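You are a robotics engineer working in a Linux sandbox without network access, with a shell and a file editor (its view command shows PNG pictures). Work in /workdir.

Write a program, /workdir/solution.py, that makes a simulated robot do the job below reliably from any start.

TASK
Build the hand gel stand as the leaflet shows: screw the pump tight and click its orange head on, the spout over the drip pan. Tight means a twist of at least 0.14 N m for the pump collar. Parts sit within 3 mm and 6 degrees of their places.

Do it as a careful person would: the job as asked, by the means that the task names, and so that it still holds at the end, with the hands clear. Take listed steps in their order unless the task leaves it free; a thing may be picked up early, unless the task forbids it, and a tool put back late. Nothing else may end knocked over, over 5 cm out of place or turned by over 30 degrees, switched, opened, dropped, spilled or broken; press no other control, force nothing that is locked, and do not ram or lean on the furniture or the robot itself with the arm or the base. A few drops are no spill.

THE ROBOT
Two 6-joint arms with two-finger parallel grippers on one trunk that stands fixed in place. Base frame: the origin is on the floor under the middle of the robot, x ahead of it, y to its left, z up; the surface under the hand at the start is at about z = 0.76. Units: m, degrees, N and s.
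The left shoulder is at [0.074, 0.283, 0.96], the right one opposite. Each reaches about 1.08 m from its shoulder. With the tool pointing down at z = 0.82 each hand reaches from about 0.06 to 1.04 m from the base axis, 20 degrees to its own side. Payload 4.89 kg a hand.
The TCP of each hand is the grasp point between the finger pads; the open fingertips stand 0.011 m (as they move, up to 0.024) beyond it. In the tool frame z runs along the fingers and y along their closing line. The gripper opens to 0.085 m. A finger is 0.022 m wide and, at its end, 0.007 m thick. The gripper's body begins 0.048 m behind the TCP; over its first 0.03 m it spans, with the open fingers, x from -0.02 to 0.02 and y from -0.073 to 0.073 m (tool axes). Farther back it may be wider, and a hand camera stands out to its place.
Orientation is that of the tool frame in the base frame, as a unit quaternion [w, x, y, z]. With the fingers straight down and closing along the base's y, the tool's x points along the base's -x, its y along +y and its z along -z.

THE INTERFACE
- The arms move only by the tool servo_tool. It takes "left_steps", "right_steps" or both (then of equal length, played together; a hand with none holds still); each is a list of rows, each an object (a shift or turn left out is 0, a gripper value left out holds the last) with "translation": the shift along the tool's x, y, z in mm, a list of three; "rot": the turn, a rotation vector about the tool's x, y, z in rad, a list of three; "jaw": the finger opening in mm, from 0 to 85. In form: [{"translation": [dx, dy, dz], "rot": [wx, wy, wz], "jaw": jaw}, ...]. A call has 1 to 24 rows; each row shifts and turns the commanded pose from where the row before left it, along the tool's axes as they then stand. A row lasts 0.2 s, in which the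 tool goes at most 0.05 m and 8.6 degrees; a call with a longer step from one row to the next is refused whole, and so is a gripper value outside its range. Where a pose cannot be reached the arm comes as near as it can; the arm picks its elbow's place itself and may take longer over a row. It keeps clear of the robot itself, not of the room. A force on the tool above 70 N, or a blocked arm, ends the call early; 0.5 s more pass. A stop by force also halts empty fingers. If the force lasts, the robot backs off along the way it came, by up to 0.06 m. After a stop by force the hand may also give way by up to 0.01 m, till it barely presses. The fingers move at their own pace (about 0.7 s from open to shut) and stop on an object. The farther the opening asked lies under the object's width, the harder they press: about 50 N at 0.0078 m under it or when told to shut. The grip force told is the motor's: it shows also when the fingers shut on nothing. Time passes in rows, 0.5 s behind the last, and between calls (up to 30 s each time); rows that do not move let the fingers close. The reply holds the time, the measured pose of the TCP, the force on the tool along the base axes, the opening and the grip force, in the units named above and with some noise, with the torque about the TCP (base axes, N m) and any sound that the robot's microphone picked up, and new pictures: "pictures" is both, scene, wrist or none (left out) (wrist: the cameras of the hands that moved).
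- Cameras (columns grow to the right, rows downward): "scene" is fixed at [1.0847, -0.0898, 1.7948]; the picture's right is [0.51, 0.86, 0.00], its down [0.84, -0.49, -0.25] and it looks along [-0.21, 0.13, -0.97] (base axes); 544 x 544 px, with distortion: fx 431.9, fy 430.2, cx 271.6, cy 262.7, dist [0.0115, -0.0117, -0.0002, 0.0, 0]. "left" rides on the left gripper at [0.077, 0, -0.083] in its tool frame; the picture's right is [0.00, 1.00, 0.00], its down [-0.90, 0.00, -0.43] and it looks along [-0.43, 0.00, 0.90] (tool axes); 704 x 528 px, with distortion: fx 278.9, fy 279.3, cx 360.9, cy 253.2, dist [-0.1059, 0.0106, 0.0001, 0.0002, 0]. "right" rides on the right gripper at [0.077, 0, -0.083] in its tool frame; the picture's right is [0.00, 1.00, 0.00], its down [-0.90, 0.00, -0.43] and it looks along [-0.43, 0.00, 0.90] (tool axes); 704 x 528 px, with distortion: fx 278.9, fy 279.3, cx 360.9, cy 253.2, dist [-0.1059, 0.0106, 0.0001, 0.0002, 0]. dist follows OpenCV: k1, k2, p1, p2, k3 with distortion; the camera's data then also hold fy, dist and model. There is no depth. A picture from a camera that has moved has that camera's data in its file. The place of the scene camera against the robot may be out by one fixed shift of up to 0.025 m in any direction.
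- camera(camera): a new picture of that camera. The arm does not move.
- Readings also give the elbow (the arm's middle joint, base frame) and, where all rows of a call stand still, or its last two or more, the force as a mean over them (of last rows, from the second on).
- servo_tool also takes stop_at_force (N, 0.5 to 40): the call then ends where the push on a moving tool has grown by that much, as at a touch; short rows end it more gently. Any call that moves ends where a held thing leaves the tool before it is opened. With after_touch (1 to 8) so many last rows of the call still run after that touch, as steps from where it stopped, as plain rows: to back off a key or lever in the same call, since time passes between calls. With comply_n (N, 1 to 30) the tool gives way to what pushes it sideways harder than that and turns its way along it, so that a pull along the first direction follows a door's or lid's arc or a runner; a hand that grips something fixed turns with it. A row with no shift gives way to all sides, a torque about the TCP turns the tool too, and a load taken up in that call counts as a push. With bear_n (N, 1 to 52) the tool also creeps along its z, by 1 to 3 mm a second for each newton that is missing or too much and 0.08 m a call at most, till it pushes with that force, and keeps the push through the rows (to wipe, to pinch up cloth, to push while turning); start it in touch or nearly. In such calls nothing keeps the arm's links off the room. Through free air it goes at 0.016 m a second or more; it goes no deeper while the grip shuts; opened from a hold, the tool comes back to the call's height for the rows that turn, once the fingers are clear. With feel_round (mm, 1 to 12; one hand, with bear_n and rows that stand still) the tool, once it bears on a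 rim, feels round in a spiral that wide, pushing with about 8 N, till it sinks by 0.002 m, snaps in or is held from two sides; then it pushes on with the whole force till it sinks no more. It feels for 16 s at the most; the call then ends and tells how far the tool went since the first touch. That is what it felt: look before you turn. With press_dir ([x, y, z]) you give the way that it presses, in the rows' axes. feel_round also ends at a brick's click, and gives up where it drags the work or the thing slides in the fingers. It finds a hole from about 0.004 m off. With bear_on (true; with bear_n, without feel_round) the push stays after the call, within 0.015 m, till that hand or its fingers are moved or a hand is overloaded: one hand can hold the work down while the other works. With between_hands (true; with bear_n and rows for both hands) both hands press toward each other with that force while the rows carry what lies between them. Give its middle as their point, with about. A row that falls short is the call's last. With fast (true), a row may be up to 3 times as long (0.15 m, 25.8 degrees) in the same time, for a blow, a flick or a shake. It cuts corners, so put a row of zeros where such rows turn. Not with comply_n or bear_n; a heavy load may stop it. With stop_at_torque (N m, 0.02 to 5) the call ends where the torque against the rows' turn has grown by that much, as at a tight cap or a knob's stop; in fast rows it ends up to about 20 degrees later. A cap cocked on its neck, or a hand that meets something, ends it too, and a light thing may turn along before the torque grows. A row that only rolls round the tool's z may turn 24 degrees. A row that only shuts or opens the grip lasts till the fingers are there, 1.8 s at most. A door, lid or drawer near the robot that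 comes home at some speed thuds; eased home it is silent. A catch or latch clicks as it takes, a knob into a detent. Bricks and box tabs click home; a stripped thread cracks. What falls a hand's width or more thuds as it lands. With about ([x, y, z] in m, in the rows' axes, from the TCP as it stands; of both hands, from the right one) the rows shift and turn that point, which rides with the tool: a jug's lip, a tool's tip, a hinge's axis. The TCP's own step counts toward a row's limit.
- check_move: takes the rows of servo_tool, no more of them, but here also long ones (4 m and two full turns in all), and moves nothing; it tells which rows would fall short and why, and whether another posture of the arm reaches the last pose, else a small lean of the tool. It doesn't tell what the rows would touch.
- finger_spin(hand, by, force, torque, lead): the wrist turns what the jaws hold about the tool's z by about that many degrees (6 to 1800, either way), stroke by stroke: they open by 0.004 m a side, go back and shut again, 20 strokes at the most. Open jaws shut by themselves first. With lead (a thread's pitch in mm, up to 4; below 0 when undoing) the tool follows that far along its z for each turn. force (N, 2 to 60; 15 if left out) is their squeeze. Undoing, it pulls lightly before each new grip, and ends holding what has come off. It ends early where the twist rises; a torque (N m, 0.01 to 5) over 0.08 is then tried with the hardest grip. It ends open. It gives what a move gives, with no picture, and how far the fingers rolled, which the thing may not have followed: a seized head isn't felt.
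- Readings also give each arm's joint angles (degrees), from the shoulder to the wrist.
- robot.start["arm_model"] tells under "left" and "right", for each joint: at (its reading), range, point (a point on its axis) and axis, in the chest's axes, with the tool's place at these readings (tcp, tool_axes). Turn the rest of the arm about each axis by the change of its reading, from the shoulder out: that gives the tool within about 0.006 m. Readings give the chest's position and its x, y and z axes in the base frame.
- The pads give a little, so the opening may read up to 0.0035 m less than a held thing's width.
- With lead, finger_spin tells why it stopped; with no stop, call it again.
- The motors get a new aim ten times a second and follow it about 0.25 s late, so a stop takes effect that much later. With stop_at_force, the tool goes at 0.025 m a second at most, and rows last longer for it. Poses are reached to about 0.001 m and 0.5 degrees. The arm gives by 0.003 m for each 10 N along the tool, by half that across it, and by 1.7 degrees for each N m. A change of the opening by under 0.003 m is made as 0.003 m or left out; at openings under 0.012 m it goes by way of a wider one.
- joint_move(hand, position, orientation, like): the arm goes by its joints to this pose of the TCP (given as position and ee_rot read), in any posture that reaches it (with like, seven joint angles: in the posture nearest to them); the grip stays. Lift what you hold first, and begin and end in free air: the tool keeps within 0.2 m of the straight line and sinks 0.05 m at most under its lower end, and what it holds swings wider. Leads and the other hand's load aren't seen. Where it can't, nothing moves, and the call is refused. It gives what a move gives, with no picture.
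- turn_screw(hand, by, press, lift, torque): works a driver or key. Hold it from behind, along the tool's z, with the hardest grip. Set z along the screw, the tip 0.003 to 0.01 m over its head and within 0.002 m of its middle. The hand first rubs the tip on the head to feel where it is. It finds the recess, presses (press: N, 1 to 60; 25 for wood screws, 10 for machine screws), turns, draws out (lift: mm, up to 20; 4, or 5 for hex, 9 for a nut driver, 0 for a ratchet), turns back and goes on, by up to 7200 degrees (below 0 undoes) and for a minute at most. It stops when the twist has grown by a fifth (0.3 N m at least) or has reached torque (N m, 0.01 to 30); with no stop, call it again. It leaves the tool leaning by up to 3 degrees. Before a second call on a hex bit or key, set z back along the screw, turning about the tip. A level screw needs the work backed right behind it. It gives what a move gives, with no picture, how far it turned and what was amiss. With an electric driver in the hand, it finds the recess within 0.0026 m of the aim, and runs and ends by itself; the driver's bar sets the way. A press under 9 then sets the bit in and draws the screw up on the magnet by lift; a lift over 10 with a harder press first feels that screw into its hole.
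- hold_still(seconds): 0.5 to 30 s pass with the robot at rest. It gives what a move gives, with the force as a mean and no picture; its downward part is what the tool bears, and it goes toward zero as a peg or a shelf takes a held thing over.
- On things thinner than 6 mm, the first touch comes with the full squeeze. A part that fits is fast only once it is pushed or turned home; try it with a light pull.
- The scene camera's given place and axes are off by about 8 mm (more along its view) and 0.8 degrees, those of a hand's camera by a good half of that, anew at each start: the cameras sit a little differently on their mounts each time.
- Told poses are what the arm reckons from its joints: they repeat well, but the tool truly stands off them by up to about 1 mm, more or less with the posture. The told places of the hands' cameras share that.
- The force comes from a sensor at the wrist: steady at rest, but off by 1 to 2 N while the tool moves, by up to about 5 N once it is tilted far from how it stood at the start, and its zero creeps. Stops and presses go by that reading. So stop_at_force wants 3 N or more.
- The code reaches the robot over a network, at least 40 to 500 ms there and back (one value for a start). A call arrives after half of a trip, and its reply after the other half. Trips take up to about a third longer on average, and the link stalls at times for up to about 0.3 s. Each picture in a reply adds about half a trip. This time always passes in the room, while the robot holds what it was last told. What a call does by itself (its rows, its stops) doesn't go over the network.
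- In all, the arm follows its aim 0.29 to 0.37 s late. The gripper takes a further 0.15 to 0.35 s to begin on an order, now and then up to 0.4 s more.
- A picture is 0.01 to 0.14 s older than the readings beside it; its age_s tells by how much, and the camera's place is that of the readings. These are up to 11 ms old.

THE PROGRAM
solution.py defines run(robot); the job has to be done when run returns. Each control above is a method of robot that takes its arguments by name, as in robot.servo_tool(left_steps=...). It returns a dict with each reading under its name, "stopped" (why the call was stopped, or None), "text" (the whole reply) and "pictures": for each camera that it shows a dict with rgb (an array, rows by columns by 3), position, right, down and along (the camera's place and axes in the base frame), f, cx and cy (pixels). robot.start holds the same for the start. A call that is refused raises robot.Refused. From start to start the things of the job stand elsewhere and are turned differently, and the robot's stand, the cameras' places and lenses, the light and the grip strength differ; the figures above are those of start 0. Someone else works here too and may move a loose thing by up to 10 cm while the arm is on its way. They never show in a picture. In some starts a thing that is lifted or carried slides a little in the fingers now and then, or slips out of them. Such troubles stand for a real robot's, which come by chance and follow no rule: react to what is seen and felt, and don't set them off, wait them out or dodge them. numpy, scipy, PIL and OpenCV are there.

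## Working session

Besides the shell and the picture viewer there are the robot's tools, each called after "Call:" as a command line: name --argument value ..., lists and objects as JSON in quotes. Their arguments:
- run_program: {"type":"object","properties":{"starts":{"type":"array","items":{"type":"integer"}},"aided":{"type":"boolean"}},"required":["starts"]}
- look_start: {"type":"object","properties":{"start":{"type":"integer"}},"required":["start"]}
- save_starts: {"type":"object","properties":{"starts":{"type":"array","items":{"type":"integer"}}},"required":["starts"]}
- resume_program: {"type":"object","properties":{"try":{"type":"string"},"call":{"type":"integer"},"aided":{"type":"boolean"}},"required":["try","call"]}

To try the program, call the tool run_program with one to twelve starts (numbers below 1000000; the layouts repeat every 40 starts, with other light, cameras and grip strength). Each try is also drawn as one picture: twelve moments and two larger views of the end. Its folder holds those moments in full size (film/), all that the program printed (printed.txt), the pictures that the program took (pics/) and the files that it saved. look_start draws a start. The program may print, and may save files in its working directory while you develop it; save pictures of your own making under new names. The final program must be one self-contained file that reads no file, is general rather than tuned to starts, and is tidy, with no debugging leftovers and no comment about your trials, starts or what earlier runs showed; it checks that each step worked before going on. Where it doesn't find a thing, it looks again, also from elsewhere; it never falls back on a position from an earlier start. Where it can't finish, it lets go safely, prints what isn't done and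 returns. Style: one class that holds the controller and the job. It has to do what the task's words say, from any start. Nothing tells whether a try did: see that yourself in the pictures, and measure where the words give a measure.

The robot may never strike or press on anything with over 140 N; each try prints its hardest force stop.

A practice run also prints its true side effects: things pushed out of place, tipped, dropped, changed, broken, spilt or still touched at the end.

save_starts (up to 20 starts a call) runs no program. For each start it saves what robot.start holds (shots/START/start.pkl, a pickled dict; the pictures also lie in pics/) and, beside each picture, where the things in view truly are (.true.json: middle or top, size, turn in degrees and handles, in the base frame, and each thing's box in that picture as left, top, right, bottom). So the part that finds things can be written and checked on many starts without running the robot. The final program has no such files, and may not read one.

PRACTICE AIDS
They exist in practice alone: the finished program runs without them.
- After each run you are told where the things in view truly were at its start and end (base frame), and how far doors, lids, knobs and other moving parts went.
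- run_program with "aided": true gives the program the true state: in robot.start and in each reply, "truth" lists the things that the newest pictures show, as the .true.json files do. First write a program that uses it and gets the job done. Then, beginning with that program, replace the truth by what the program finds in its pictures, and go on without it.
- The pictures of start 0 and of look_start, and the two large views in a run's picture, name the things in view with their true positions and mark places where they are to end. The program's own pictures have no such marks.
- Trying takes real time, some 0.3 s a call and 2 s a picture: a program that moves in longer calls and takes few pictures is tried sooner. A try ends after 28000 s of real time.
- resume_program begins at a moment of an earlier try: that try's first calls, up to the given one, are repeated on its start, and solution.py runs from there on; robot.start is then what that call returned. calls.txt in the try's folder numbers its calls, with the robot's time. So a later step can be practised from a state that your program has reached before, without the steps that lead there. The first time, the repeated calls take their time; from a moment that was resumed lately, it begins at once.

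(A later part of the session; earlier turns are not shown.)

```bash
cd /workdir && cat src/a_model.py src/b_arm.py
```

```text
"""Builds the hand gel stand: finds the parts with the cameras, fits them in the leaflet's order, screws the pump
tight and clicks its head on.  Lengths are in mm, angles in degrees, poses are 4 x 4 matrices in the base frame."""
import contextlib
import itertools
from types import SimpleNamespace

import cv2
import numpy as np
from numpy.linalg import inv, norm
from scipy.ndimage import gaussian_filter1d, map_coordinates
from scipy.sparse.csgraph import dijkstra
from scipy.spatial.transform import Rotation

# ---------------------------------------------------------------------------------------------------- geometry
X, Y, Z = np.eye(3)


def pose(position=(0, 0, 0), rotation=np.eye(3)):
    position, rotation = np.asarray(position, float), np.asarray(rotation, float)
    T = np.zeros(np.broadcast_shapes(position.shape[:-1], rotation.shape[:-2]) + (4, 4))
    T[..., :3, :3], T[..., :3, 3], T[..., 3, 3] = rotation, position, 1
    return T


def twist(step):
    """The pose for a shift (first three numbers) and a rotation vector (last three)."""
    step = np.asarray(step, float)
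    rotation = Rotation.from_rotvec(step[..., 3:].reshape(-1, 3), degrees=True).as_matrix()
    return pose(step[..., :3], rotation.reshape(step.shape[:-1] + (3, 3)))


def untwist(T):
    return np.r_[T[:3, 3], Rotation.from_matrix(T[:3, :3]).as_rotvec(degrees=True)]


def turn(axis, angle):
    return twist(np.multiply.outer(angle, np.r_[0, 0, 0, axis]))


def apply(T, points):
    points = np.asarray(points, float)
    if points.ndim == 1:
        return T[..., :3, :3] @ points + T[..., :3, 3]
    return points @ T[..., :3, :3].swapaxes(-1, -2) + T[..., None, :3, 3]


def unit(vector):
    vector = np.asarray(vector, float)
    return vector / np.maximum(norm(vector, axis=-1, keepdims=True), 1e-9)


def angle_between(a, b):
    return np.degrees(np.arccos(np.clip((unit(a) * unit(b)).sum(-1), -1, 1)))


def align(way, goal):
    """The smallest turn that brings one direction onto another."""
    axis = np.cross(way, goal)
    return turn(unit(axis) if norm(axis) > 1e-6 else X, angle_between(way, goal))


def apart(A, B):
    """Distance and angle between two poses."""
    step = untwist(inv(A) @ B)
    return norm(step[:3]), norm(step[3:])


def between(A, B, shares):
    step = untwist(inv(A) @ B)
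    return A @ twist(np.multiply.outer(shares, step))


def lattice(*axes):
    return np.array(list(itertools.product(*map(np.atleast_1d, axes))), float).reshape(-1, len(axes))


# ------------------------------------------------------------------------------------------------------ shapes
NAVY, ORANGE, WHITE, GREEN, LABEL, GREY, PLAIN, HOLE = range(8)
TABLE = 760.0
BOARD = 10.5


def block(x, y, z, colour, kind='box'):
    """One piece of a shape.  A span is (from, to), or a half width."""
    spans = [(-s, s) if np.isscalar(s) else sorted(s) for s in (x, y, z)]
    return SimpleNamespace(spans=spans, colour=colour, kind=kind)


def disc(radius, z, colour, x=0, y=0):
    return block((x - radius, x + radius), (y - radius, y + radius), z, colour, 'round')


def inside(shape, points):
    q = (points[:, None] - shape.centre) / shape.half
    within = (abs(q) < 1).all(2) & (~shape.round | (q[..., 0] ** 2 + q[..., 1] ** 2 < 1))
    return within[:, shape.solid].any(1) & ~within[:, shape.colour == HOLE].any(1)


def distance(shape, points):
    """Distance of points from the shape, whose small holes count as filled."""
    nearest = np.full(len(points), np.inf)
    for k in np.flatnonzero(shape.solid | ((shape.colour == HOLE) & (shape.half[:, 0] > 20))):
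        x, y, z = abs(points - shape.centre[k]).T
        a, b, c = shape.half[k]
        x, y = (np.hypot(x, y) - a, np.full_like(y, -1e3)) if shape.round[k] else (x - a, y - b)
        if shape.solid[k]:
            outer = np.sqrt(np.maximum(x, 0) ** 2 + np.maximum(y, 0) ** 2 + np.maximum(z - c, 0) ** 2)
            nearest = np.minimum(nearest, outer + np.minimum(np.maximum(np.maximum(x, y), z - c), 0))
        else:
            nearest = np.maximum(nearest, np.minimum(-np.maximum(x, y), points[:, 2] - shape.centre[k, 2] + c))
    return nearest


def hidden(shape, eye, points):
    """Which points the shape hides from the eye (all in the shape's frame)."""
    length = norm(points - eye, axis=1)
    half = shape.half + np.where(shape.colour == HOLE, 0.1, -0.1)[:, None]
    start = (eye - shape.centre) / half
    way = ((points - eye) / length[:, None] + 1e-12)[:, None] / half
    low, high = (-1 - start) / way, (1 - start) / way
    enter, leave = np.minimum(low, high).max(2), np.maximum(low, high).min(2)
    a = way[..., 0] ** 2 + way[..., 1] ** 2
    b = way[..., 0] * start[:, 0] + way[..., 1] * start[:, 1]
    root = np.sqrt(np.maximum(b * b - a * (start[:, 0] ** 2 + start[:, 1] ** 2 - 1), 0))
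    enter = np.maximum(np.where(shape.round, np.maximum(enter, (-b - root) / a), enter), 0)
    leave = np.minimum(np.where(shape.round, np.minimum(leave, (root - b) / a), leave), length[:, None] - 0.6)
    hit = leave[:, shape.solid] > enter[:, shape.solid] + 1e-3
    for k in np.flatnonzero(shape.colour == HOLE):
        hit &= (enter[:, [k]] > enter[:, shape.solid]) | (leave[:, [k]] < leave[:, shape.solid])
    return hit.any(1)


def make_shape(pieces, spacing=2.0):
    """A solid made of boxes and upright cylinders, with points along its edges and on its surface."""
    spans = np.array([p.spans for p in pieces], float)
    shape = SimpleNamespace(centre=spans.mean(2), half=np.ptp(spans, axis=2) / 2,
                            colour=np.array([p.colour for p in pieces]),
                            round=np.array([p.kind == 'round' for p in pieces]),
                            paint=np.array([p.kind == 'paint' for p in pieces]))
    shape.solid = (shape.colour != HOLE) & ~shape.paint
    shape.tint = LABEL if LABEL in shape.colour else shape.colour[0]
    shape.low, shape.high = spans[shape.solid, :, 0].min(0), spans[shape.solid, :, 1].max(0)
    shape.middle, shape.radius = (shape.low + shape.high) / 2, norm(shape.high - shape.low) / 2
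    edges, skin = [], []
    for k, (centre, half) in enumerate(zip(shape.centre, shape.half)):
        fine = [np.linspace(-1, 1, int(2 * h / spacing) + 2)[1:-1] for h in half]
        coarse = [np.linspace(-1, 1, 2 * int(h / spacing + 1) + 1)[1::2] for h in half]
        if shape.round[k]:
            a = np.linspace(0, 2 * np.pi, max(8, int(2 * np.pi * half[0] / spacing)), endpoint=False)
            rim = np.c_[np.cos(a), np.sin(a), 0 * a]
            lines = [(rim + side * Z, np.cross(Z, rim), rim) for side in (-1, 1)]
            faces = [(rim[::2] + z * Z, rim[::2]) for z in coarse[2]]
            lid = lattice(coarse[0], coarse[1], 0)
            faces += [(lid[norm(lid, axis=1) < 1] + side * Z, side * Z) for side in (-1, 1)]
        else:
            lines = [(np.roll(lattice(fine[i], (-1, 1), (-1, 1)), i, 1), np.roll(X, i), np.roll(Y, i))
                     for i in range(3)]
            faces = [(np.roll(lattice(side, coarse[i - 2], coarse[i - 1]), i, 1), side * np.roll(X, i))
                     for i in range(3) for side in (-1, 1)]
        for spot, along, across in lines:
            spot = centre + spot * half
            filled = sum(inside(shape, spot + 0.1 * (i * across + j * np.cross(along, across))).astype(int)
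                         for i in (-1, 1) for j in (-1, 1))
            keep = (filled % 2 == 1) | (shape.paint[k] & (filled == 2))
            edges.append(np.c_[spot, along + 0 * spot][keep])
        for spot, normal in faces if shape.solid[k] else ():
            spot = centre + spot * half
            keep = inside(shape, spot - 0.1 * normal) & ~inside(shape, spot + 0.1 * normal)
            skin.append(np.c_[spot, normal + 0 * spot, np.full(len(spot), shape.colour[k])][keep])
    shape.edge, shape.edge_way = np.hsplit(np.concatenate(edges), 2)
    skin = np.concatenate(skin)
    shape.skin, shape.normal, shape.skin_colour = skin[:, :3], skin[:, 3:6], skin[:, 6].astype(int)
    for k in np.flatnonzero(shape.paint):
        shape.skin_colour[(abs(shape.skin - shape.centre[k]) < shape.half[k] + 0.01).all(1)] = shape.colour[k]
    shape.balls = np.c_[shape.skin[::6], np.full(len(shape.skin[::6]), 3.0)]
    return shape


# The parts stand as they do when built in: z is up and x points from the post to the drip pan.
SHAPES = {
    'foot': make_shape([block((-26, 160), 67.9, (2, 24), GREY), block(10.5, 10.5, (5, 24), HOLE),
                        block((88.7, 147.3), 53.2, (17, 24), HOLE)], 3),
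    'pan': make_shape([block(27.9, 51.9, (0, 3.4), WHITE)]
                      + [block((25.2 * s, 27.9 * s), 51.9, (3.4, 20.3), WHITE) for s in (-1, 1)]
                      + [block(25.2, (49.2 * s, 51.9 * s), (3.4, 20.3), WHITE) for s in (-1, 1)]),
    'grid': make_shape([block(24, 47.9, (10, 13), NAVY), block(2, 15.5, (13, 28.6), NAVY)]
                       + [block(22, (43.6 * s, 46.1 * s), (0, 10), NAVY) for s in (-1, 1)]
                       + [block((6 * s, 19 * s), (y - 2, y + 2), (10, 13), HOLE)
                          for s in (-1, 1) for y in range(-40, 41, 8)]),
    'post': make_shape([block(9.8, 9.8, (0, 190), GREY)]),
    'cradle': make_shape([block((-14.8, 29), 14.8, (0, 29.5), NAVY), block((28.2, 83.8), 27.9, (0, 29.5), NAVY),
                          block(10.5, 10.5, (0, 29.5), HOLE), block((31, 81), 25, (0, 29.5), HOLE)]),
    'sleeve': make_shape([block(13.7, 13.7, (0, 55.9), ORANGE), block(10.5, 10.5, (0, 55.9), HOLE)]),
    'bottle': make_shape([block(24, 19.3, (3, 83.2), WHITE), block(19.3, 24, (3, 83.2), WHITE)]
                         + [disc(4.7, (3, 83.2), WHITE, x, y) for x in (-19.3, 19.3) for y in (-19.3, 19.3)]
                         + [disc(13, (3, 100.6), WHITE), disc(13.5, (100.6, 110.1), WHITE),
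                            disc(9.8, (20, 110.1), HOLE), block(19.2, 24, (32.3, 77.2), LABEL, 'paint'),
                            block(24, 19.2, (32.3, 77.2), LABEL, 'paint')]),
    'ring': make_shape([block(14.8, 14.8, (0, 19.6), NAVY), block((14.8, 40), 12, (0, 5.7), NAVY),
                        disc(24, (0, 5.7), NAVY, 56), block(10.5, 10.5, (0, 19.6), HOLE),
                        disc(14.3, (0, 5.7), HOLE, 56)]),
    'pump': make_shape([disc(16.9, (0, 18.9), WHITE), disc(7.8, (18.9, 23.3), WHITE), disc(5, (23.3, 40.5), WHITE),
                        disc(2.5, (-79.4, 0), WHITE)]),
    'head': make_shape([disc(13, (0, 11.7), ORANGE), disc(14.2, (11.7, 18.4), ORANGE),
                        block((10, 49.5), 4.6, (12.4, 17.5), ORANGE), block((43.5, 49.5), 3.5, (7.2, 12.4), ORANGE)]),
    'sign': make_shape([block(14.8, 14.8, (0, 25.6), NAVY), block(2.5, 54.7, (25.6, 88.9), NAVY),
                        block(2.5, 54.7, (25.6, 41.2), WHITE, 'paint')]),
    # The board carries the post's holder and two wooden blocks.
    'board': make_shape([block(154.5, 339.5, (0, BOARD), GREEN), block((-117, -73), (-172, -128), (BOARD, 40.3), PLAIN),
                         block((-115, -75), (130, 170), (BOARD, 96.5), PLAIN),
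                         block((-104, -86), (256, 274), (BOARD, 24), PLAIN)], 5),
    'leaflet': make_shape([block(1, 210, (0, 297), WHITE)], 6),
    # Room to keep out of: beyond the board's ends (a scale and a spray bottle; packs of wipes and a tub), and more.
    'beside': make_shape([block((-118, 58), (367, 593), (0, 21), PLAIN), block((-500, -250), (630, 900), (0, 290), PLAIN),
                          block((-250, 250), (620, 900), (0, 50), PLAIN), block((-110, 400), (-740, -420), (0, 60), PLAIN),
                          block((-220, 400), (-740, -465), (0, 155), PLAIN), block(600, (-1300, -740), (0, 330), PLAIN)], 200),
    'easel': make_shape([block((-back, 2), 214, (-5, top), PLAIN)
                         for back, top in ((175, 115), (115, 195), (55, 265), (10, 302))], 50),
    'unseen room': make_shape([block((330, 1500), 1500, (-500, 0), PLAIN)], 400),
    'hand room': make_shape([block((-80, 110), 90, (-330, 30), PLAIN)], 50),
}


def symmetries(count, over=None):
    """Turns that leave a part as it was: so many about its z and, with a height, also end over end."""
    turns = list(turn(Z, np.arange(count) * 360 / count))
    return np.array(turns + ([T @ pose(over * Z) @ turn(X, 180) for T in turns] if over else []))


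def part(seat, gates, same, rests, grips, carrying=()):
    """seat: its place in the foot's frame.  gates: what it slips into or over on its way down, and how far above the
    seat.  same: its symmetries.  rests: which of its directions can point up as it lies about.  grips: closing axis,
    width and points to pinch.  carrying: more grips, which only serve to put it elsewhere."""
    return SimpleNamespace(seat=pose(seat), gates=gates, rise=gates[0][1], same=same, rests=unit(rests),
                           grips=[(*grip, True) for grip in grips] + [(*grip, False) for grip in carrying])


def radial(width, spots, angles):
    """Grips on something round and upright, with the closing axis turned from y by each of the angles."""
    return [(turn(Z, angle)[:3, 1], width, spots) for angle in angles]


# In the leaflet's order.
PARTS = {
    'pan': part((118, 0, 17.7), [('foot', 7)], symmetries(2), [Z, -Z, X, Y],
                [(X, 55.8, lattice(0, (-30, 0, 30), (12, 16))), (X, 2.7, lattice(26.5, (-24, 24), 14)),
                 (Y, 2.7, lattice((-13, -5, 5, 13), 50.5, 14))], [(Z, 20.3, lattice(0, (-45, 45), 10.2))]),
    'grid': part((118, 0, 21.5), [('pan', 17), ('pan', 7)], symmetries(2), [Z, (0.55, 0, -0.84), X],
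                 [(X, 4, lattice(0, (-6, 0, 6), 22.5)), (Y, 31, lattice(0, 0, 23))],
                 [(X, 48, lattice(0, (-30, 0, 30), 11.5))]),
    'post': part((0, 0, 5), [('foot', 19)], symmetries(4, 190), [Z, X],
                 [(X, 19.8, lattice(0, 0, (95, 130, 155, 172)))]),
    'cradle': part((0, 0, 24.4), [('post', 171), ('foot', 0)], symmetries(1, 29.5), [Z, Y],
                   [(Y, 29.6, lattice((-6, 4, 14), 0, (15, 22))), (Y, 55.8, lattice((42, 56, 70), 0, (13, 20))),
                    (X, 2.8, lattice(82.4, (-8, 0, 8), (17, 25)))]),
    'sleeve': part((0, 0, 54.2), [('post', 141), ('foot', 0)], symmetries(4, 55.9), [Z, X],
                   [(X, 27.4, lattice(0, (-8, 0, 8), (20, 32, 44)))], [(Z, 55.9, lattice(0, 0, 28))]),
    'bottle': part((56, 0, 24), [('cradle', 29)], symmetries(4), [Z, X],
                   [(X, 48, lattice(0, (-10, 0, 10), (45, 58, 72)))] + radial(27, lattice(0, 0, 97), (0, 30, 60))),
    'ring': part((0, 0, 110.8), [('post', 85), ('bottle', 23)], symmetries(1), [Z, (0.21, 0, -0.98), (-0.13, 0.99, 0)],
                 [(Y, 29.6, lattice((-7, 0, 7), 0, (11, 15))), (X, 29.6, lattice(0, (-5, 5), 15))]
                 + radial(48, lattice(56, 0, 7), (-30, 0, 30))),
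    'pump': part((56, 0, 125), [('bottle', 90), ('bottle', 9)], symmetries(24), [X],
                 [(X, 33.8, lattice(0, (-4, 0, 4), (7, 10.5, 14)))],
                 [(X, 10, lattice(0, 0, 37)), (X, 5, lattice(0, 0, (-20, -40)))]),
    'head': part((56, 0, 150), [('pump', 10)], symmetries(1), [Z, -Z, (0.2, 0.97, 0.1)],
                 radial(28.4, lattice(0, 0, (10, 14)), range(-60, 61, 20)),
                 [(Y, 9.2, lattice(32, 0, 15)), (X, 63.7, lattice(17.6, 0, (11, 15)))]),
    'sign': part((0, 0, 173.6), [('post', 22)], symmetries(2), [Z, (0.98, 0, 0.19), (0, 0.84, 0.54)],
                 [(X, 5, lattice(0, (-40, 0, 40), (60, 78))), (Y, 29.6, lattice((-8, 0, 8), 0, (6, 12, 18))),
                  (X, 29.6, lattice(0, (-6, 0, 6), (12, 18)))]),
}
PLAINEST_FIRST = ('cradle', 'sign', 'bottle', 'grid', 'ring', 'pan', 'pump', 'sleeve', 'head', 'post')
PITCH = 3.0
THREAD = 6.0


# ------------------------------------------------------------------------------------------------------- robot
SIDES = {'left': -1, 'right': 1}
JOINT_LOW = np.array([-75, -40, 14, -62, 18, -170])
JOINT_HIGH = np.array([50, 108, 152, 200, 162, 170])
CAMERA = pose((77, 0, -82.7), np.c_[Y, -X, Z]) @ turn(X, -25.5)
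DOWN = turn(Y, 180)


def joints(side, tool):
    """Joint angles for tool poses (elbow up); NaN where the arm does not reach."""
    s, z = SIDES[side], tool[..., :3, 2]
    wrist = tool[..., :3, 3] - 242 * z - (60, -420 * s, 960)
    with np.errstate(invalid='ignore'):
        swing = np.arctan2(wrist[..., 1], wrist[..., 0]) - np.arcsin(134 * s / norm(wrist[..., :2], axis=-1))
        out = np.stack([np.cos(swing), np.sin(swing), 0 * swing], -1)
        across = np.cross(Z, out)
        link = unit(np.cross(z, across))
        reach, height = ((wrist - 100 * link) * out).sum(-1), (wrist - 100 * link)[..., 2]
        elbow = np.arccos((reach ** 2 + height ** 2 - 425 ** 2 - 392 ** 2) / (2 * 425 * 392))
        lift = np.arctan2(reach, height) - np.arctan2(392 * np.sin(elbow), 425 + 392 * np.cos(elbow))
        pitch = lift + elbow + np.arctan2(link[..., 2], (link * out).sum(-1))
        x = tool[..., :3, 0]
        roll = s * np.arctan2((x * np.cross(link, z)).sum(-1), -(x * link).sum(-1))
        q = np.degrees(np.stack([s * swing, lift, elbow, pitch, np.arccos(s * (z * across).sum(-1)), roll], -1))
        return np.where(((q > JOINT_LOW) & (q < JOINT_HIGH)).all(-1, keepdims=True), q, np.nan)


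def forward(side, q):
    """Tool poses for joint angles, and balls (x, y, z, radius) that cover the arm."""
    s = SIDES[side]
    swing, lift, elbow, pitch, yaw, roll = np.moveaxis(np.radians(q)[..., None], -2, 0)
    out = np.cos(swing) * X + np.sin(s * swing) * Y
    across = np.cross(Z, out)
    shoulder = np.array([60, -420 * s, 960])
    knee = shoulder + 425 * (out * np.sin(lift) + Z * np.cos(lift))
    end = knee + 392 * (out * np.sin(lift + elbow) + Z * np.cos(lift + elbow))
    link = out * np.cos(lift + elbow - pitch) - Z * np.sin(lift + elbow - pitch)
    first = end + 134 * s * across
    wrist = first + 100 * link
    z = s * np.cos(yaw) * across + np.sin(yaw) * np.cross(across, link)
    x = -np.cos(roll) * link + np.sin(s * roll) * np.cross(link, z)
    bars = [(shoulder + 138 * s * across, knee + 138 * s * across, 12, 59), (knee + 92 * s * across, knee, 3, 63),
            (knee, end, 14, 45), (end - 20 * s * across, first, 6, 46), (first - 20 * link, wrist + 20 * link, 6, 45)]
    balls = [np.concatenate([a + t * (b - a), radius + 0 * swing], -1)
             for a, b, count, radius in bars for t in np.linspace(0, 1, count)]
    return pose(wrist + 242 * z, np.stack([x, np.cross(z, x), z], -1)), np.stack(balls, -2)


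def fingertip(gap):
    """How far the fingertips stand beyond the TCP."""
    return np.sqrt(57.1 ** 2 - (gap / 2 - 5) ** 2) - 33.1


def hand_balls(gap):
    """Balls that cover the hand, in the tool frame; those of the fingers come first."""
    tip, half = fingertip(gap), gap / 2
    knuckle = np.interp(gap, (0, 25, 50, 85), (54, 58, 61, 64)), np.interp(gap, (0, 25, 50, 85), (-62, -67, -74, -85))
    bars = [((-10, 0, 10), (half + 1, tip - 1), (half + 6, tip - 1), 2, 1),
            ((-7.3, 0, 7.3), (half + 3.75, tip - 4), (half + 3.75, tip - 17), 3, 3.75),
            ((-5, 5), (half + 6.5, tip - 24), (half + 6.5, tip - 42), 3, 6.5),
            ((-11, 11), (half + 20, tip - 45), knuckle, 3, 10), ((-11, 11), (45, -90), (30, -95), 2, 12),
            ((-12, 0, 12), (13, -78), (half + 7, tip - 46), 4, 7), ((-10, 10), (10, -58), (30, -62), 2, 11),
            ((-47,), (7, -96), (7, -108), 2, 16), ((55, 80), (0, -104), (0, -104), 1, 25),
            ((88,), (5, -92), (5, -116), 2, 14), ((0,), (0, -112), (0, -262), 6, 44)]
    balls = [(x, side * y, z, radius) for xs, a, b, count, radius in bars for y, z in np.linspace(a, b, count)
             for x in xs for side in ((-1, 1) if y else (1,))]
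    return np.array(balls)


FINGER_BALLS = 42
LEAST_ROOM = (1.8, 4)


def carry(T, balls):
    moved = apply(T, balls[:, :3])
    return np.concatenate([moved, np.broadcast_to(balls[:, 3:], moved.shape[:-1] + (1,))], -1)


def clearance(balls, obstacles, enough=30.0, floor=TABLE):
    """The distance of each ball from the table and from the obstacles, a list of (shape, pose)."""
    points, radius = np.ascontiguousarray(balls[..., :3]).reshape(-1, 3), balls[..., 3].ravel()
    gap = np.minimum(points[:, 2] - radius - floor, enough)
    square = np.einsum('ij,ij->i', points, points)
    for shape, T in obstacles:
        middle = apply(T, shape.middle)
        top = middle[2] + abs(T[2, :3]) @ (shape.high - shape.middle)
        near = np.flatnonzero((points[:, 2] - radius < top + enough)
                              & (square - 2 * points @ middle + middle @ middle < (shape.radius + enough + radius) ** 2))
        if len(near):
            gap[near] = np.minimum(gap[near], distance(shape, apply(inv(T), points[near])) - radius[near])
    return gap.reshape(balls.shape[:-1])


def room_for(side, tools, balls, obstacles, enough=30.0):
    """The clearance of the fingers and that of all the rest at tool poses; none where the arm does not reach."""
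    q = joints(side, tools)
    room = np.zeros((len(tools), 2))
    good = ~np.isnan(q[:, 0])
    if good.any():
        gaps = clearance(np.concatenate([carry(tools[good], balls), forward(side, q[good])[1]], 1), obstacles, enough)
        room[good] = np.c_[gaps[:, :FINGER_BALLS].min(1), gaps[:, FINGER_BALLS:].min(1)]
    return room


def opening_for(width):
    return max(width + 12, 17)


def make_grasps(name, scant=False):
    """Ways to hold a part: the tool's pose in its frame, the width, how hard a push from below tries the hold, and
    whether it serves to fit the part.  With scant there are many more, also those that take it by its very edge."""
    shape, grasps = SHAPES[name], []
    for axis, width, spots, firm in PARTS[name].grips:
        tip = fingertip(width)
        tilts = turn(Y, np.arange(0, 360, 7.5 if scant else 15.0))
        ways = np.concatenate([align(Y, axis) @ tilts @ turn(Z, flip) for flip in (0, 180)])
        held = (pose(spots)[:, None] @ ways).reshape(-1, 1, 4, 4) @ pose(np.outer(np.arange(7, -10, -2) - tip, Z))
        shut, alone = hand_balls(width + 2), [(shape, np.eye(4))]
        good = clearance(carry(held, shut[:FINGER_BALLS]), alone, 5, -np.inf).min(-1) > 0.4
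        good[good] = clearance(carry(held[good], shut[FINGER_BALLS:]), alone, 5, -np.inf).min(-1) > 3
        for back in (0, 12, 25, 40):
            coming = carry(held[good] @ pose(-back * Z), hand_balls(opening_for(width)))
            good[good] = clearance(coming, alone, 5, -np.inf).min(-1) > 2.5
        raised = good & (apply(held, shut[:FINGER_BALLS, :3])[..., 2].min(-1) > shape.low[2] + 4)
        deepest = np.any([some & (some.cumsum(1) == 1) for some in (good, raised)], 0)
        pad = lattice(np.arange(-10, 11, 2), 0, tip - np.arange(1, 36, 2))
        for tool in held[good if scant else deepest]:
            touch = np.all([inside(shape, apply(tool, pad + s * (width / 2 - 0.5) * Y)) for s in (-1, 1)], 0)
            if touch.sum() >= (4 if scant else 8):
                contact = apply(tool, pad[touch])
                middle = contact.mean(0)
                strain = (10 + abs(np.cross(middle, Z) @ axis)) / norm(contact - middle, axis=1).mean()
                grasps.append((tool, width, strain, firm and not scant))
    return np.array(grasps, [('tool', float, (4, 4)), ('width', float), ('strain', float), ('firm', bool)])


def awkwardness(side, tools, room):
    """What speaks against tool poses: their tilt, little room for fingers and hand, and joints near their ends."""
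    q = joints(side, tools)
    cost = (angle_between(tools[..., :3, 2], -Z) / 40) ** 2 + ((6, 16) / np.maximum(room, 0.1)).sum(-1)
    cost += (25 / q[..., 2]) ** 2 + ((q[..., 4] - 90) / 65) ** 4 + (q[..., 5] / 170) ** 4
    return np.where((room > LEAST_ROOM).all(-1), cost, np.inf)


def around(points, distance):
    """Tool poses from which a hand's camera looks at one of the points."""
    ways = [DOWN] + [turn(Z, a) @ turn(Y, tilt) @ DOWN for tilt in (25, 45, 60) for a in range(0, 360, 30)]
    cameras = (np.array(ways)[:, None] @ turn(Z, np.arange(0, 360, 45.0))).reshape(-1, 4, 4)
    return (pose(points)[:, None] @ cameras @ pose(-distance * Z) @ turn(X, -16) @ inv(CAMERA)).reshape(-1, 4, 4)
```

```bash
cd /workdir && cat src/c_fit.py src/d_find.py
```

```text
# ---------------------------------------------------------------------------------------------------- pictures
def make_view(camera, picture, mount, balls):
    """A picture with its camera.  The mount, shared by all views of a camera, corrects the camera's told place."""
    u, _, v = np.linalg.svd(np.c_[picture['right'], picture['down'], picture['along']])
    return SimpleNamespace(camera=camera, image=np.asarray(picture['rgb'], np.float32), mount=mount, balls=balls,
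                           told=pose(1000 * np.array(picture['position']), u @ v), lens=picture['dist'],
                           focus=np.array([picture['f'], picture['fy']]),
                           middle=np.array([picture['cx'], picture['cy']]), colours=None, carried=[])


def eye_of(view):
    return view.told @ twist(view.mount)


def project(view, points):
    """Pixels of points in the camera's frame."""
    flat = points[..., :2] / np.maximum(points[..., 2:], 1)
    square = np.minimum(flat[..., :1] ** 2 + flat[..., 1:] ** 2, 4)
    return flat * (1 + view.lens[0] * square + view.lens[1] * square ** 2) * view.focus + view.middle


def sample(image, pixels, blend=cv2.INTER_LINEAR):
    flat = np.asarray(pixels, np.float32).reshape(-1, 2)
    padded = np.zeros((len(flat) // 512 + 1, 512, 2), np.float32)
    padded.reshape(-1, 2)[:len(flat)] = flat
    values = cv2.remap(image, padded, None, blend, borderMode=cv2.BORDER_REPLICATE)
    return values.reshape((-1,) + image.shape[2:])[:len(flat)].reshape(pixels.shape[:-1] + image.shape[2:])


def in_sight(view, points, obstacles=()):
    """Which points the view shows: inside the picture, and hidden neither by the robot nor by the obstacles."""
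    camera = eye_of(view)
    eye = camera[:3, 3]
    pixels = project(view, apply(inv(camera), points))
    seen = ((pixels > 6) & (pixels < np.array(view.image.shape[1::-1]) - 7)).all(1)
    seen &= (points - eye) @ camera[:3, 2] > 20
    if not seen.any():
        return seen
    way, length = unit(points[seen] - eye), norm(points[seen] - eye, axis=1)
    axis = unit(way.mean(0))
    spread = angle_between(way, axis).max()

    def in_cone(centres, radii):
        far = norm(centres - eye, axis=-1)
        wide = np.degrees(np.arcsin(np.minimum(radii / far, 1)))
        return (far - radii < length.max()) & ((angle_between(centres - eye, axis) < spread + wide) | (far < radii))

    balls = view.balls[in_cone(view.balls[:, :3], view.balls[:, 3] + 1)]
    balls = balls[(balls[:, :3] - eye) @ camera[:3, 2] > balls[:, 3]]
    along = np.minimum(way @ (balls[:, :3] - eye).T, length[:, None] + 2)
    miss = norm(balls[:, :3] - eye, axis=1) ** 2 - 2 * along * (way @ (balls[:, :3] - eye).T) + along ** 2
    free = (miss > (balls[:, 3] + 1) ** 2).all(1)
    for shape, T in [*obstacles, *view.carried]:
        if in_cone(apply(T, shape.middle), shape.radius):
            free &= ~hidden(shape, apply(inv(T), eye), apply(inv(T), points[seen]))
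    seen[seen] = free
    return seen


def outline(view, shape, T, obstacles, outer_only=False):
    """The edge points of a shape that a view shows, in the shape's frame, with their pixels' normals and weights.
    On request only those against the background, with their normals pointing out."""
    to_camera = inv(eye_of(view)) @ T
    eye = inv(to_camera)[:3, 3]
    points, ways = [shape.edge], [shape.edge_way]
    for k in np.flatnonzero(shape.round & shape.solid):
        x, y, _ = eye - shape.centre[k]
        radius, _, half = shape.half[k]
        if np.hypot(x, y) > 1.2 * radius:
            for a in np.arctan2(y, x) + np.array([-1, 1]) * np.arccos(radius / np.hypot(x, y)):
                heights = np.linspace(-half, half, int(half) + 2)[1:-1]
                points.append(shape.centre[k] + lattice(radius * np.cos(a), radius * np.sin(a), heights))
                ways.append(np.tile(Z, (len(heights), 1)))
    points, ways = np.concatenate(points), np.concatenate(ways)
    keep = ~hidden(shape, eye, points)
    keep[keep] = in_sight(view, apply(T, points[keep]), obstacles)
    points, ways = points[keep], ways[keep]
    if outer_only:
        ray = unit(points - eye)
        beside = points + np.multiply.outer((0.7, 5, -0.7, -5), unit(np.cross(ways, ray)))
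        free = ~hidden(shape, eye, (eye + 2 * (beside - eye)).reshape(-1, 3)).reshape(2, 2, -1).any(1)
        for k in np.flatnonzero(shape.paint & (shape.colour != shape.tint)):
            free &= (abs(points - shape.centre[k]) > shape.half[k] + 0.1).any(1)
        points, ways = np.r_[points[free[0]], points[free[1]]], np.r_[ways[free[0]], -ways[free[1]]]
    along = project(view, apply(to_camera, points + ways)) - project(view, apply(to_camera, points))
    return points, unit(along)[:, ::-1] * (1, -1), np.minimum(norm(along, axis=1), 1.5)


def nearest_edges(view, pixels, normals, span, colour=None):
    """For each pixel the way along its normal to the best edge within the span, and how plain that edge is.
    With a colour, only edges at which that colour ends count."""
    offsets = np.arange(-span - 2, span + 2.01, 0.5)
    line = pixels[:, None] + offsets[:, None] * normals[:, None]
    lines = line + np.multiply.outer((-1.5, 0, 1.5), normals[:, None, ::-1] * (1, -1))
    if colour is None:
        profile = sample(view.image, lines, cv2.INTER_CUBIC).mean(0)
        slope = 2 * norm(gaussian_filter1d(profile, 1.2, axis=1, order=1), axis=2)
    else:
        profile = 30 * sample(view.colours, lines).mean(0)[..., [colour]]
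        slope = 2 * np.maximum(-gaussian_filter1d(profile[..., 0], 1.5, axis=1, order=1), 0)
    before, at, after, offsets = slope[:, 3:-5], slope[:, 4:-4], slope[:, 5:-3], offsets[4:-4]
    score = np.where((at >= before) & (at > after), np.sqrt(at) * np.exp(-(offsets / span) ** 2), 0)
    best = np.arange(len(pixels)), score.argmax(1)
    fine = 0.25 * (before - after)[best] / np.minimum((before - 2 * at + after)[best], -1e-6)
    faint = 2.5 + profile.mean((1, 2)) / 25
    return offsets[best[1]] + np.clip(fine, -0.5, 0.5), np.minimum(at[best] / faint, 1) ** 2 * (score[best] > 0)


def guess(shape, T, doubt, frame=None):
    """A shape at a pose that may be off by the doubt: three shifts and three turns in the frame."""
    frame = pose(apply(T, shape.middle)) if frame is None else frame
    return SimpleNamespace(shape=shape, pose=T, frame=frame, doubt=np.array(doubt, float), match=0.0, seen=0.0)


def fit_edges(guesses, views, obstacles, spans=(5, 3, 2, 2), calibrate=False, by_colour=False):
    """Moves the guesses, and on request the cameras' mounts, till their edges lie on those in the pictures.
    Each guess is told how much edge was in sight (seen) and what share of that was found (match)."""
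    mounts = {view.camera: view.mount for view in views} if calibrate else {}
    doubts = [g.doubt for g in guesses] + [(0.3, 0.3, 0.3, 0.04, 0.04, 0.04)] * len(views)
    doubts += [(4, 4, 8, 0.5, 0.5, 0.5)] * len(mounts)
    spread = np.diag(np.ravel(doubts) ** 2)
    for j, view in enumerate(views, len(guesses)):  # blurred, bevelled edges leave a small thing's distance in doubt
        first = guesses[0].shape
        way = apply(inv(eye_of(view)) @ guesses[0].pose, first.middle) * 0.4 / np.median(first.high - first.low)
        spread[6 * j:6 * j + 3, 6 * j:6 * j + 3] += np.outer(way, way)
    prior = inv(spread)
    state = np.zeros((len(doubts), 6))
    state[len(guesses) + len(views):] = np.reshape(list(mounts.values()), (-1, 6))
    starts = [inv(g.frame) @ g.pose for g in guesses]
    for span in spans:
        found = []
        for (i, g), (j, view) in itertools.product(enumerate(guesses), enumerate(views, len(guesses))):
            others = obstacles + [(o.shape, o.pose) for o in guesses if o is not g]
            points, normals, weights = outline(view, g.shape, g.pose, others, by_colour)
            if len(points):
                pixels = project(view, apply(inv(eye_of(view) @ twist(state[j])) @ g.pose, points))
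                offsets, plain = nearest_edges(view, pixels, normals, span, g.shape.tint if by_colour else None)
                found.append((i, j, view, points, normals, pixels + offsets[:, None] * normals, weights, plain))
        for _ in range(3):
            matrix, pull, tally = prior.copy(), prior @ state.ravel(), np.zeros((len(guesses), 2))
            for i, j, view, points, normals, targets, weights, plain in found:
                g, camera = guesses[i], eye_of(view) @ twist(state[j])
                seen = apply(inv(camera) @ g.pose, points)
                misses = ((project(view, seen + np.r_[[0 * X], np.eye(3) / 10][:, None]) - targets) * normals).sum(-1)
                miss, slope = misses[0], 10 * (misses[1:] - misses[0]).T
                push = slope @ camera[:3, :3].T @ g.frame[:3, :3]
                lever = apply(inv(g.frame) @ g.pose, points)
                by_camera = -np.c_[slope, np.radians(np.cross(seen, slope))]
                blocks = {i: np.c_[push, np.radians(np.cross(lever, push))], j: by_camera}
                if calibrate:
                    blocks[len(guesses) + len(views) + list(mounts).index(view.camera)] = by_camera
                jacobian = np.hstack(list(blocks.values()))
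                index = np.concatenate([6 * k + np.arange(6) for k in blocks])
                trust = weights * plain / (1 + (miss / (0.3 * span)) ** 2) ** 2 * min(1.0, 300 / weights.sum())
                matrix[np.ix_(index, index)] += jacobian.T @ (jacobian * trust[:, None])
                pull[index] += jacobian.T @ (trust * miss)
                tally[i] += weights @ (plain * np.exp(-miss ** 2)), weights.sum()
            state -= np.linalg.solve(matrix, pull).reshape(-1, 6)
            for g, start, step, (match, seen) in zip(guesses, starts, state, tally):
                g.pose, g.match, g.seen = g.frame @ twist(step) @ start, match / max(seen, 1), seen
            for mount, step in zip(mounts.values(), state[len(guesses) + len(views):]):
                mount[:] = step


def soft(value, width):
    return 0.5 + 0.5 * np.tanh(value / width)


def colour_shares(image, reference):
    """How much each pixel has of each of the colours, judged against the green of the board.
    Returns that green too; the reference stands in for it where the picture shows little of the board."""
    light = np.log(cv2.GaussianBlur(image, (0, 0), 0.8) + 6)
    red, blue = light[..., 0] - light[..., 1], light[..., 2] - light[..., 1]
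    board = (red < -0.08) & (blue < 0) & (red + blue < -0.22) & (light[..., 1] > 3.8)
    if board.mean() > 0.02:
        reference = np.median(light[board], axis=0)
    light = light - reference.astype(np.float32)
    red, blue, bright = light[..., 0] - light[..., 1], light[..., 2] - light[..., 1], light.mean(2)
    glow = light[..., 0] + red + blue  # an orange part is brighter and less yellow than the wood around it
    nearby = cv2.medianBlur(np.clip(128 + 50 * glow[::4, ::4], 128, 255).astype(np.uint8), 27)
    glow = glow - (cv2.resize(nearby.astype(np.float32), glow.shape[::-1]) - 128) / 50
    cool = soft(blue - 0.5 * red - 0.24, 0.07)
    navy = cool * soft(blue + 0.6 * red - 0.3, 0.06)
    orange = soft(red - 0.43, 0.06) * soft(glow - 0.22, 0.12)
    neutral = soft(red + blue - 0.16, 0.07) * soft(0.22 - abs(red - blue), 0.07)
    white, grey = neutral * soft(bright + 0.45, 0.2), neutral * soft(bright + 1, 0.2)
    green = soft(0.14 - np.hypot(red, blue), 0.04) * soft(bright + 1.1, 0.2)
    return np.dstack([navy, orange, white, green, np.minimum(white + cool - navy, 1), grey]), reference


def colour_room(views, low, high, step, obstacles):
    """For each cell of a box, how surely the views show each colour there."""
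    counts = np.ceil((np.array(high) - low) / step / 4).astype(int)
    cells, coarse = (np.moveaxis(np.indices(counts * k), 0, -1).astype(np.float32) for k in (4, 1))
    cells, coarse = low + step * cells, (low + step * (4 * coarse + 1.5)).reshape(-1, 3)
    total, weight = np.zeros(cells.shape[:3] + (GREY + 1,), np.float32), np.full(cells.shape[:3], 0.3, np.float32)
    for view in views:
        near = in_sight(view, coarse, obstacles) * np.minimum(350 / norm(coarse - view.told[:3, 3], axis=1), 1.4) ** 2
        near = np.kron(near.reshape(counts), np.ones((4, 4, 4))).astype(np.float32)
        seen = near > 0
        total[seen] += near[seen, None] * sample(view.colours, project(view, apply(inv(eye_of(view)), cells[seen])))
        weight += near
    return SimpleNamespace(low=np.array(low), step=step, shares=(total / weight[..., None]) ** 2)


def make_probes(colour, inner, outer):
    """Points where a colour should be and points where it should not, with weights that add up to 1 and -1."""
    groups = [np.random.default_rng(0).permutation(points)[:150] for points in (inner, outer)]
    weights = [np.full(len(points), sign / len(points)) for points, sign in zip(groups, (1, -1))]
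    return SimpleNamespace(colour=colour, points=np.concatenate(groups), weights=np.concatenate(weights))


def probes_of(shape, up):
    """Probes in a shape's skin and beside it, as it is seen from above."""
    mine = (shape.skin_colour == shape.tint) | (shape.tint == LABEL)
    outer = shape.skin + 7 * shape.normal
    beside = ~np.any([hidden(shape, 1e5 * up, outer - 200 * up + aside) for aside in 3 * np.r_[np.eye(3), -np.eye(3)]], 0)
    return make_probes(shape.tint, (shape.skin - shape.normal)[mine], outer[beside])


def colour_fit(room, probes, poses):
    """How well the probes, at each of the poses, fit the colours in the room."""
    cells = np.moveaxis((apply(poses, probes.points) - room.low) / room.step, -1, 0)
    return map_coordinates(room.shares[..., probes.colour], cells, order=1, mode='nearest') @ probes.weights


def search_colours(room, probes, turns, spots, count):
    """The poses, of the turns at the spots, in which the probes best fit the colours in the room; best first."""
    points = apply(turns, probes.points)
    reach = norm(points, axis=2).max()
    pad = int(reach / room.step) + 3
    padded = np.pad(room.shares[..., probes.colour], pad, 'edge')
    strides = np.array(padded.strides) // padded.itemsize
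    first = (np.round((spots - room.low) / room.step).astype(int) + pad) @ strides
    offsets = np.round(points / room.step).astype(int) @ strides
    scores = np.array([padded.ravel()[first[:, None] + offset] @ probes.weights for offset in offsets])
    found = []
    for _ in range(count):
        k, at = np.unravel_index(scores.argmax(), scores.shape)
        found.append(pose(spots[at]) @ turns[k])
        alike = norm(points - points[k], axis=2).mean(1) < reach / 4
        scores[np.ix_(alike, norm(spots - spots[at], axis=1) < reach / 3)] = -1
    return found


def ground(things, points):
    """The height of the table, or of the board, foot or scale on it, under the points."""
    height = np.full(points.shape[:-1], TABLE)
    for name, frame in (('board', 'board'), ('foot', 'foot'), ('beside', 'board')):
        centre, half = SHAPES[name].centre[0], SHAPES[name].half[0]
        over = (abs(apply(inv(things[frame]), points) - centre)[..., :2] < half[:2]).all(-1)
        height = np.where(over, np.maximum(height, things[frame][2, 3] + centre[2] + half[2]), height)
    return height


def resting(shape, up, yaws):
    """Turns of a shape that lies on the origin's level with this direction up, its middle over the origin."""
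    T = align(up, Z)
    T = pose(-apply(T, shape.middle) * (1, 1, 0) - apply(T, shape.edge)[:, 2].min() * Z) @ T
    return turn(Z, np.asarray(yaws, float)) @ T


def nestle(room, probes, shape, T, things):
    """Shifts, turns and tilts a shape on the ground till it lies low and fits the colours best."""
    random = np.random.default_rng(0)
    rim = random.permutation(shape.edge)[:120]
    for size in (1, 1, 0.8, 0.6, 0.5, 0.4, 0.3):
        steps = random.normal(0, size, (70, 6)) * (3, 3, 0, 8, 8, 8) * (random.random((70, 6)) < 0.6)
        middle = pose(apply(T, shape.middle))
        tries = middle @ twist(np.r_[np.zeros((1, 6)), steps]) @ inv(middle) @ T
        points = apply(tries, rim)
        tries[:, 2, 3] += (ground(things, points) - points[..., 2]).max(1)
        scores = colour_fit(room, probes, tries)
        best = np.argmax(scores - 0.5 * apply(tries, shape.middle)[:, 2] / shape.radius)
        T = tries[best]
    return SimpleNamespace(pose=T, probes=probes, colour=scores[best])


def same_place(name, A, B, within):
    """Whether two poses of a part are nearly the same, its symmetries aside."""
    corners = lattice(*np.c_[SHAPES[name].low, SHAPES[name].high])
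    return norm(apply(A @ PARTS[name].same, corners) - apply(B, corners), axis=2).mean(1).min() < within


def clearest(views, shape, T, obstacles, count):
    """The views that show most of a thing."""
    points = apply(T, shape.balls[:, :3])
    worth = [in_sight(view, points, obstacles).sum() / norm(view.told[:3, 3] - points[0]) for view in views]
    return [views[k] for k in np.argsort(worth)[::-1][:count]]


def fit_part(shape, T, views, obstacles, rough):
    """Fits a part to the pictures: a rough pose first by the outline of its colour."""
    if rough:
        found = guess(shape, T, (5, 5, 4, 10, 10, 10))
        fit_edges([found], views, obstacles, (10, 6, 4), by_colour=True)
        T = found.pose
    found = guess(shape, T, (3, 3, 3, 5, 5, 5))
    fit_edges([found], views, obstacles, (3, 2, 2))
    return found


def evidence(found):
    """How much edge a fit explains beyond chance.  Undersides are plain and fit easily, so they count less."""
    return found.seen * (found.match - 0.45) * (0.5 if found.pose[2, 2] < -0.5 else 1)


def polish(shape, T, views, obstacles):
    """Fits a part from several starts near a pose, also turned over, and keeps the fit that explains most edges."""
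    random, middle = np.random.default_rng(0), pose(shape.middle)
    level = align(np.where(abs(T[2, :3]) == abs(T[2, :3]).max(), T[2, :3], 0), T[2, :3])
    flips = middle @ np.r_[twist(np.c_[np.zeros((4, 3)), 180 * np.eye(4, 3, -1)]), [level]] @ inv(middle)
    fits = [fit_part(shape, T @ flip, views, obstacles, rough) for flip in flips for rough in (False, True)]
    for size in (1, 0.7, 0.5):
        best = max(fits, key=evidence)
        nudges = middle @ twist(random.normal(0, size, (2, 6)) * (2, 2, 2, 4, 4, 4)) @ inv(middle)
        fits += [fit_part(shape, best.pose @ nudge, views, obstacles, False) for nudge in nudges]
    return max(fits, key=evidence)


def find_part(name, room, views, things):
    """The best fit of a part in the room, or None."""
    shape, rough = SHAPES[name], []
    obstacles = [(SHAPES[other], T) for other, T in things.items()]
    shares = cv2.dilate(room.shares[..., shape.tint].max(2), np.ones((5, 5)))
    spots = np.argwhere(shares[::2, ::2] > 0.3) * 2 * room.step + room.low[:2]
    spots = np.c_[spots, ground(things, np.pad(spots, ((0, 0), (0, 1))))]
    spots = spots[clearance(np.c_[spots + 8 * Z, 0 * spots[:, 0]], obstacles + [(SHAPES['beside'], things['board'])]) > 2]
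    spots = np.r_[spots, spots[spots[:, 2] == TABLE] + BOARD * Z]  # a part may jut out over the board's edge
    if not len(spots):
        return None
    for up in PARTS[name].rests:
        probes = probes_of(shape, up)
        rough += [nestle(room, probes, shape, T, things)
                  for T in search_colours(room, probes, resting(shape, up, range(0, 360, 12)), spots, 6)]
    fits, tried = [], []
    for start in sorted(rough, key=lambda start: -start.colour):
        near = [T for T in tried if norm(apply(T, shape.middle) - apply(start.pose, shape.middle)) < shape.radius]
        if len(tried) < 9 and len(near) < 3 and not any(same_place(name, start.pose, T, 6) for T in near):
            tried.append(start.pose)
            found = fit_part(shape, start.pose, clearest(views, shape, start.pose, obstacles, 5), obstacles, True)
            fits.append((found.match + 0.5 * colour_fit(room, start.probes, found.pose), found.pose))
    T = max(fits, key=lambda pair: pair[0])[1]
    return polish(shape, T, clearest(views, shape, T, obstacles, 5), obstacles)


def find_parts(names, views, things, points, least):
    """The poses of those of the parts that show, with at least this match, on the stretch of table under the points."""
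    things = dict(things)
    room = colour_room(views, np.r_[points.min(0)[:2], TABLE + 1], np.r_[points.max(0)[:2], TABLE + 135], 3,
                       [(SHAPES[name], T) for name, T in things.items() if name not in PARTS])
    cells = room.low + room.step * np.moveaxis(np.indices(room.shares.shape[:3], np.float32), 0, -1)

    def blank(shape, T):
        near = norm(cells - apply(T, shape.middle), axis=3) < shape.radius + 10
        room.shares[near] *= (distance(shape, apply(inv(T), cells[near])) > 7)[:, None]

    for name in PARTS.keys() & things.keys():
        blank(SHAPES[name], things[name])
    for wanted in np.unique(np.maximum((0.72, 0.62, 0), least))[::-1]:
        for name in [name for name in names if name not in things]:
            best = find_part(name, room, views, things)
            if best and best.match > wanted and best.seen > 100:
                things[name] = best.pose
                blank(best.shape, best.pose)
    return {name: things[name] for name in names if name in things}


def find_board(views):
    """The poses of the board and the foot on it, with how well they match the pictures; measures the cameras too."""
    room = colour_room(views, (250, -700, TABLE + BOARD), (1300, 700, TABLE + BOARD + 1), 5, [])
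    green = cv2.morphologyEx((room.shares[:, :, 0, GREEN] > 0.25).astype(np.uint8), cv2.MORPH_OPEN, np.ones((4, 4)))
    patches = cv2.findContours(green, cv2.RETR_EXTERNAL, cv2.CHAIN_APPROX_SIMPLE)[0]
    if not patches:
        return None
    largest = max(cv2.contourArea(patch) for patch in patches)
    (y, x), (wide, high), angle = cv2.minAreaRect(np.concatenate([p for p in patches if cv2.contourArea(p) > largest / 8]))
    tries = []
    for flip in (0, 180):
        T = pose((room.low[0] + 5 * x, room.low[1] + 5 * y, TABLE)) @ turn(Z, flip - angle + 90 * (high > wide))
        guesses = [guess(SHAPES['board'], T, (10, 10, 0.2, 0.05, 0.05, 2)),
                   guess(SHAPES['foot'], T @ pose((-50, 0, BOARD)), (8, 8, 0.2, 0.05, 0.05, 3))]
        for view in views:
            view.mount[:] = 0
        fit_edges(guesses, views, [], (12, 8, 5, 3, 2, 2), calibrate=True)
        tries.append((guesses, [view.mount.copy() for view in views]))
    guesses, mounts = max(tries, key=lambda tried: sum(g.match for g in tried[0]))
    for view, mount in zip(views, mounts):
        view.mount[:] = mount
    return guesses


def find_leaflet(views, board):
    """The leaflet leans back behind the board; its lower half shows best against the table."""
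    spots = apply(board, lattice(np.arange(-360, -150, 6), np.arange(-280, 281, 6), 0))
    room = colour_room(views, spots.min(0) - (150, 270, 0), spots.max(0) + (150, 270, 150), 6, [])
    heights = np.arange(8, 150, 12)
    rim = np.r_[lattice(0, (-222, -235, 222, 235), heights), lattice((12, 24), np.arange(-200, 201, 16), -6)]
    sheet = np.r_[lattice(0, (-198, -185, 185, 198), heights), lattice(0, np.arange(-180, 181, 20), (10, 25, 90))]
    turns = pose(rotation=board[:3, :3]) @ turn(Z, np.arange(-15, 16, 3.0)) @ turn(Y, -27)
    T = search_colours(room, make_probes(WHITE, sheet, rim), turns, spots, 1)[0]
    found = guess(SHAPES['leaflet'], T, (8, 8, 0.5, 0.2, 0.2, 2), pose(T[:3, 3]))
    fit_edges([found], views, [], (8, 6, 4, 3))
    return found
```

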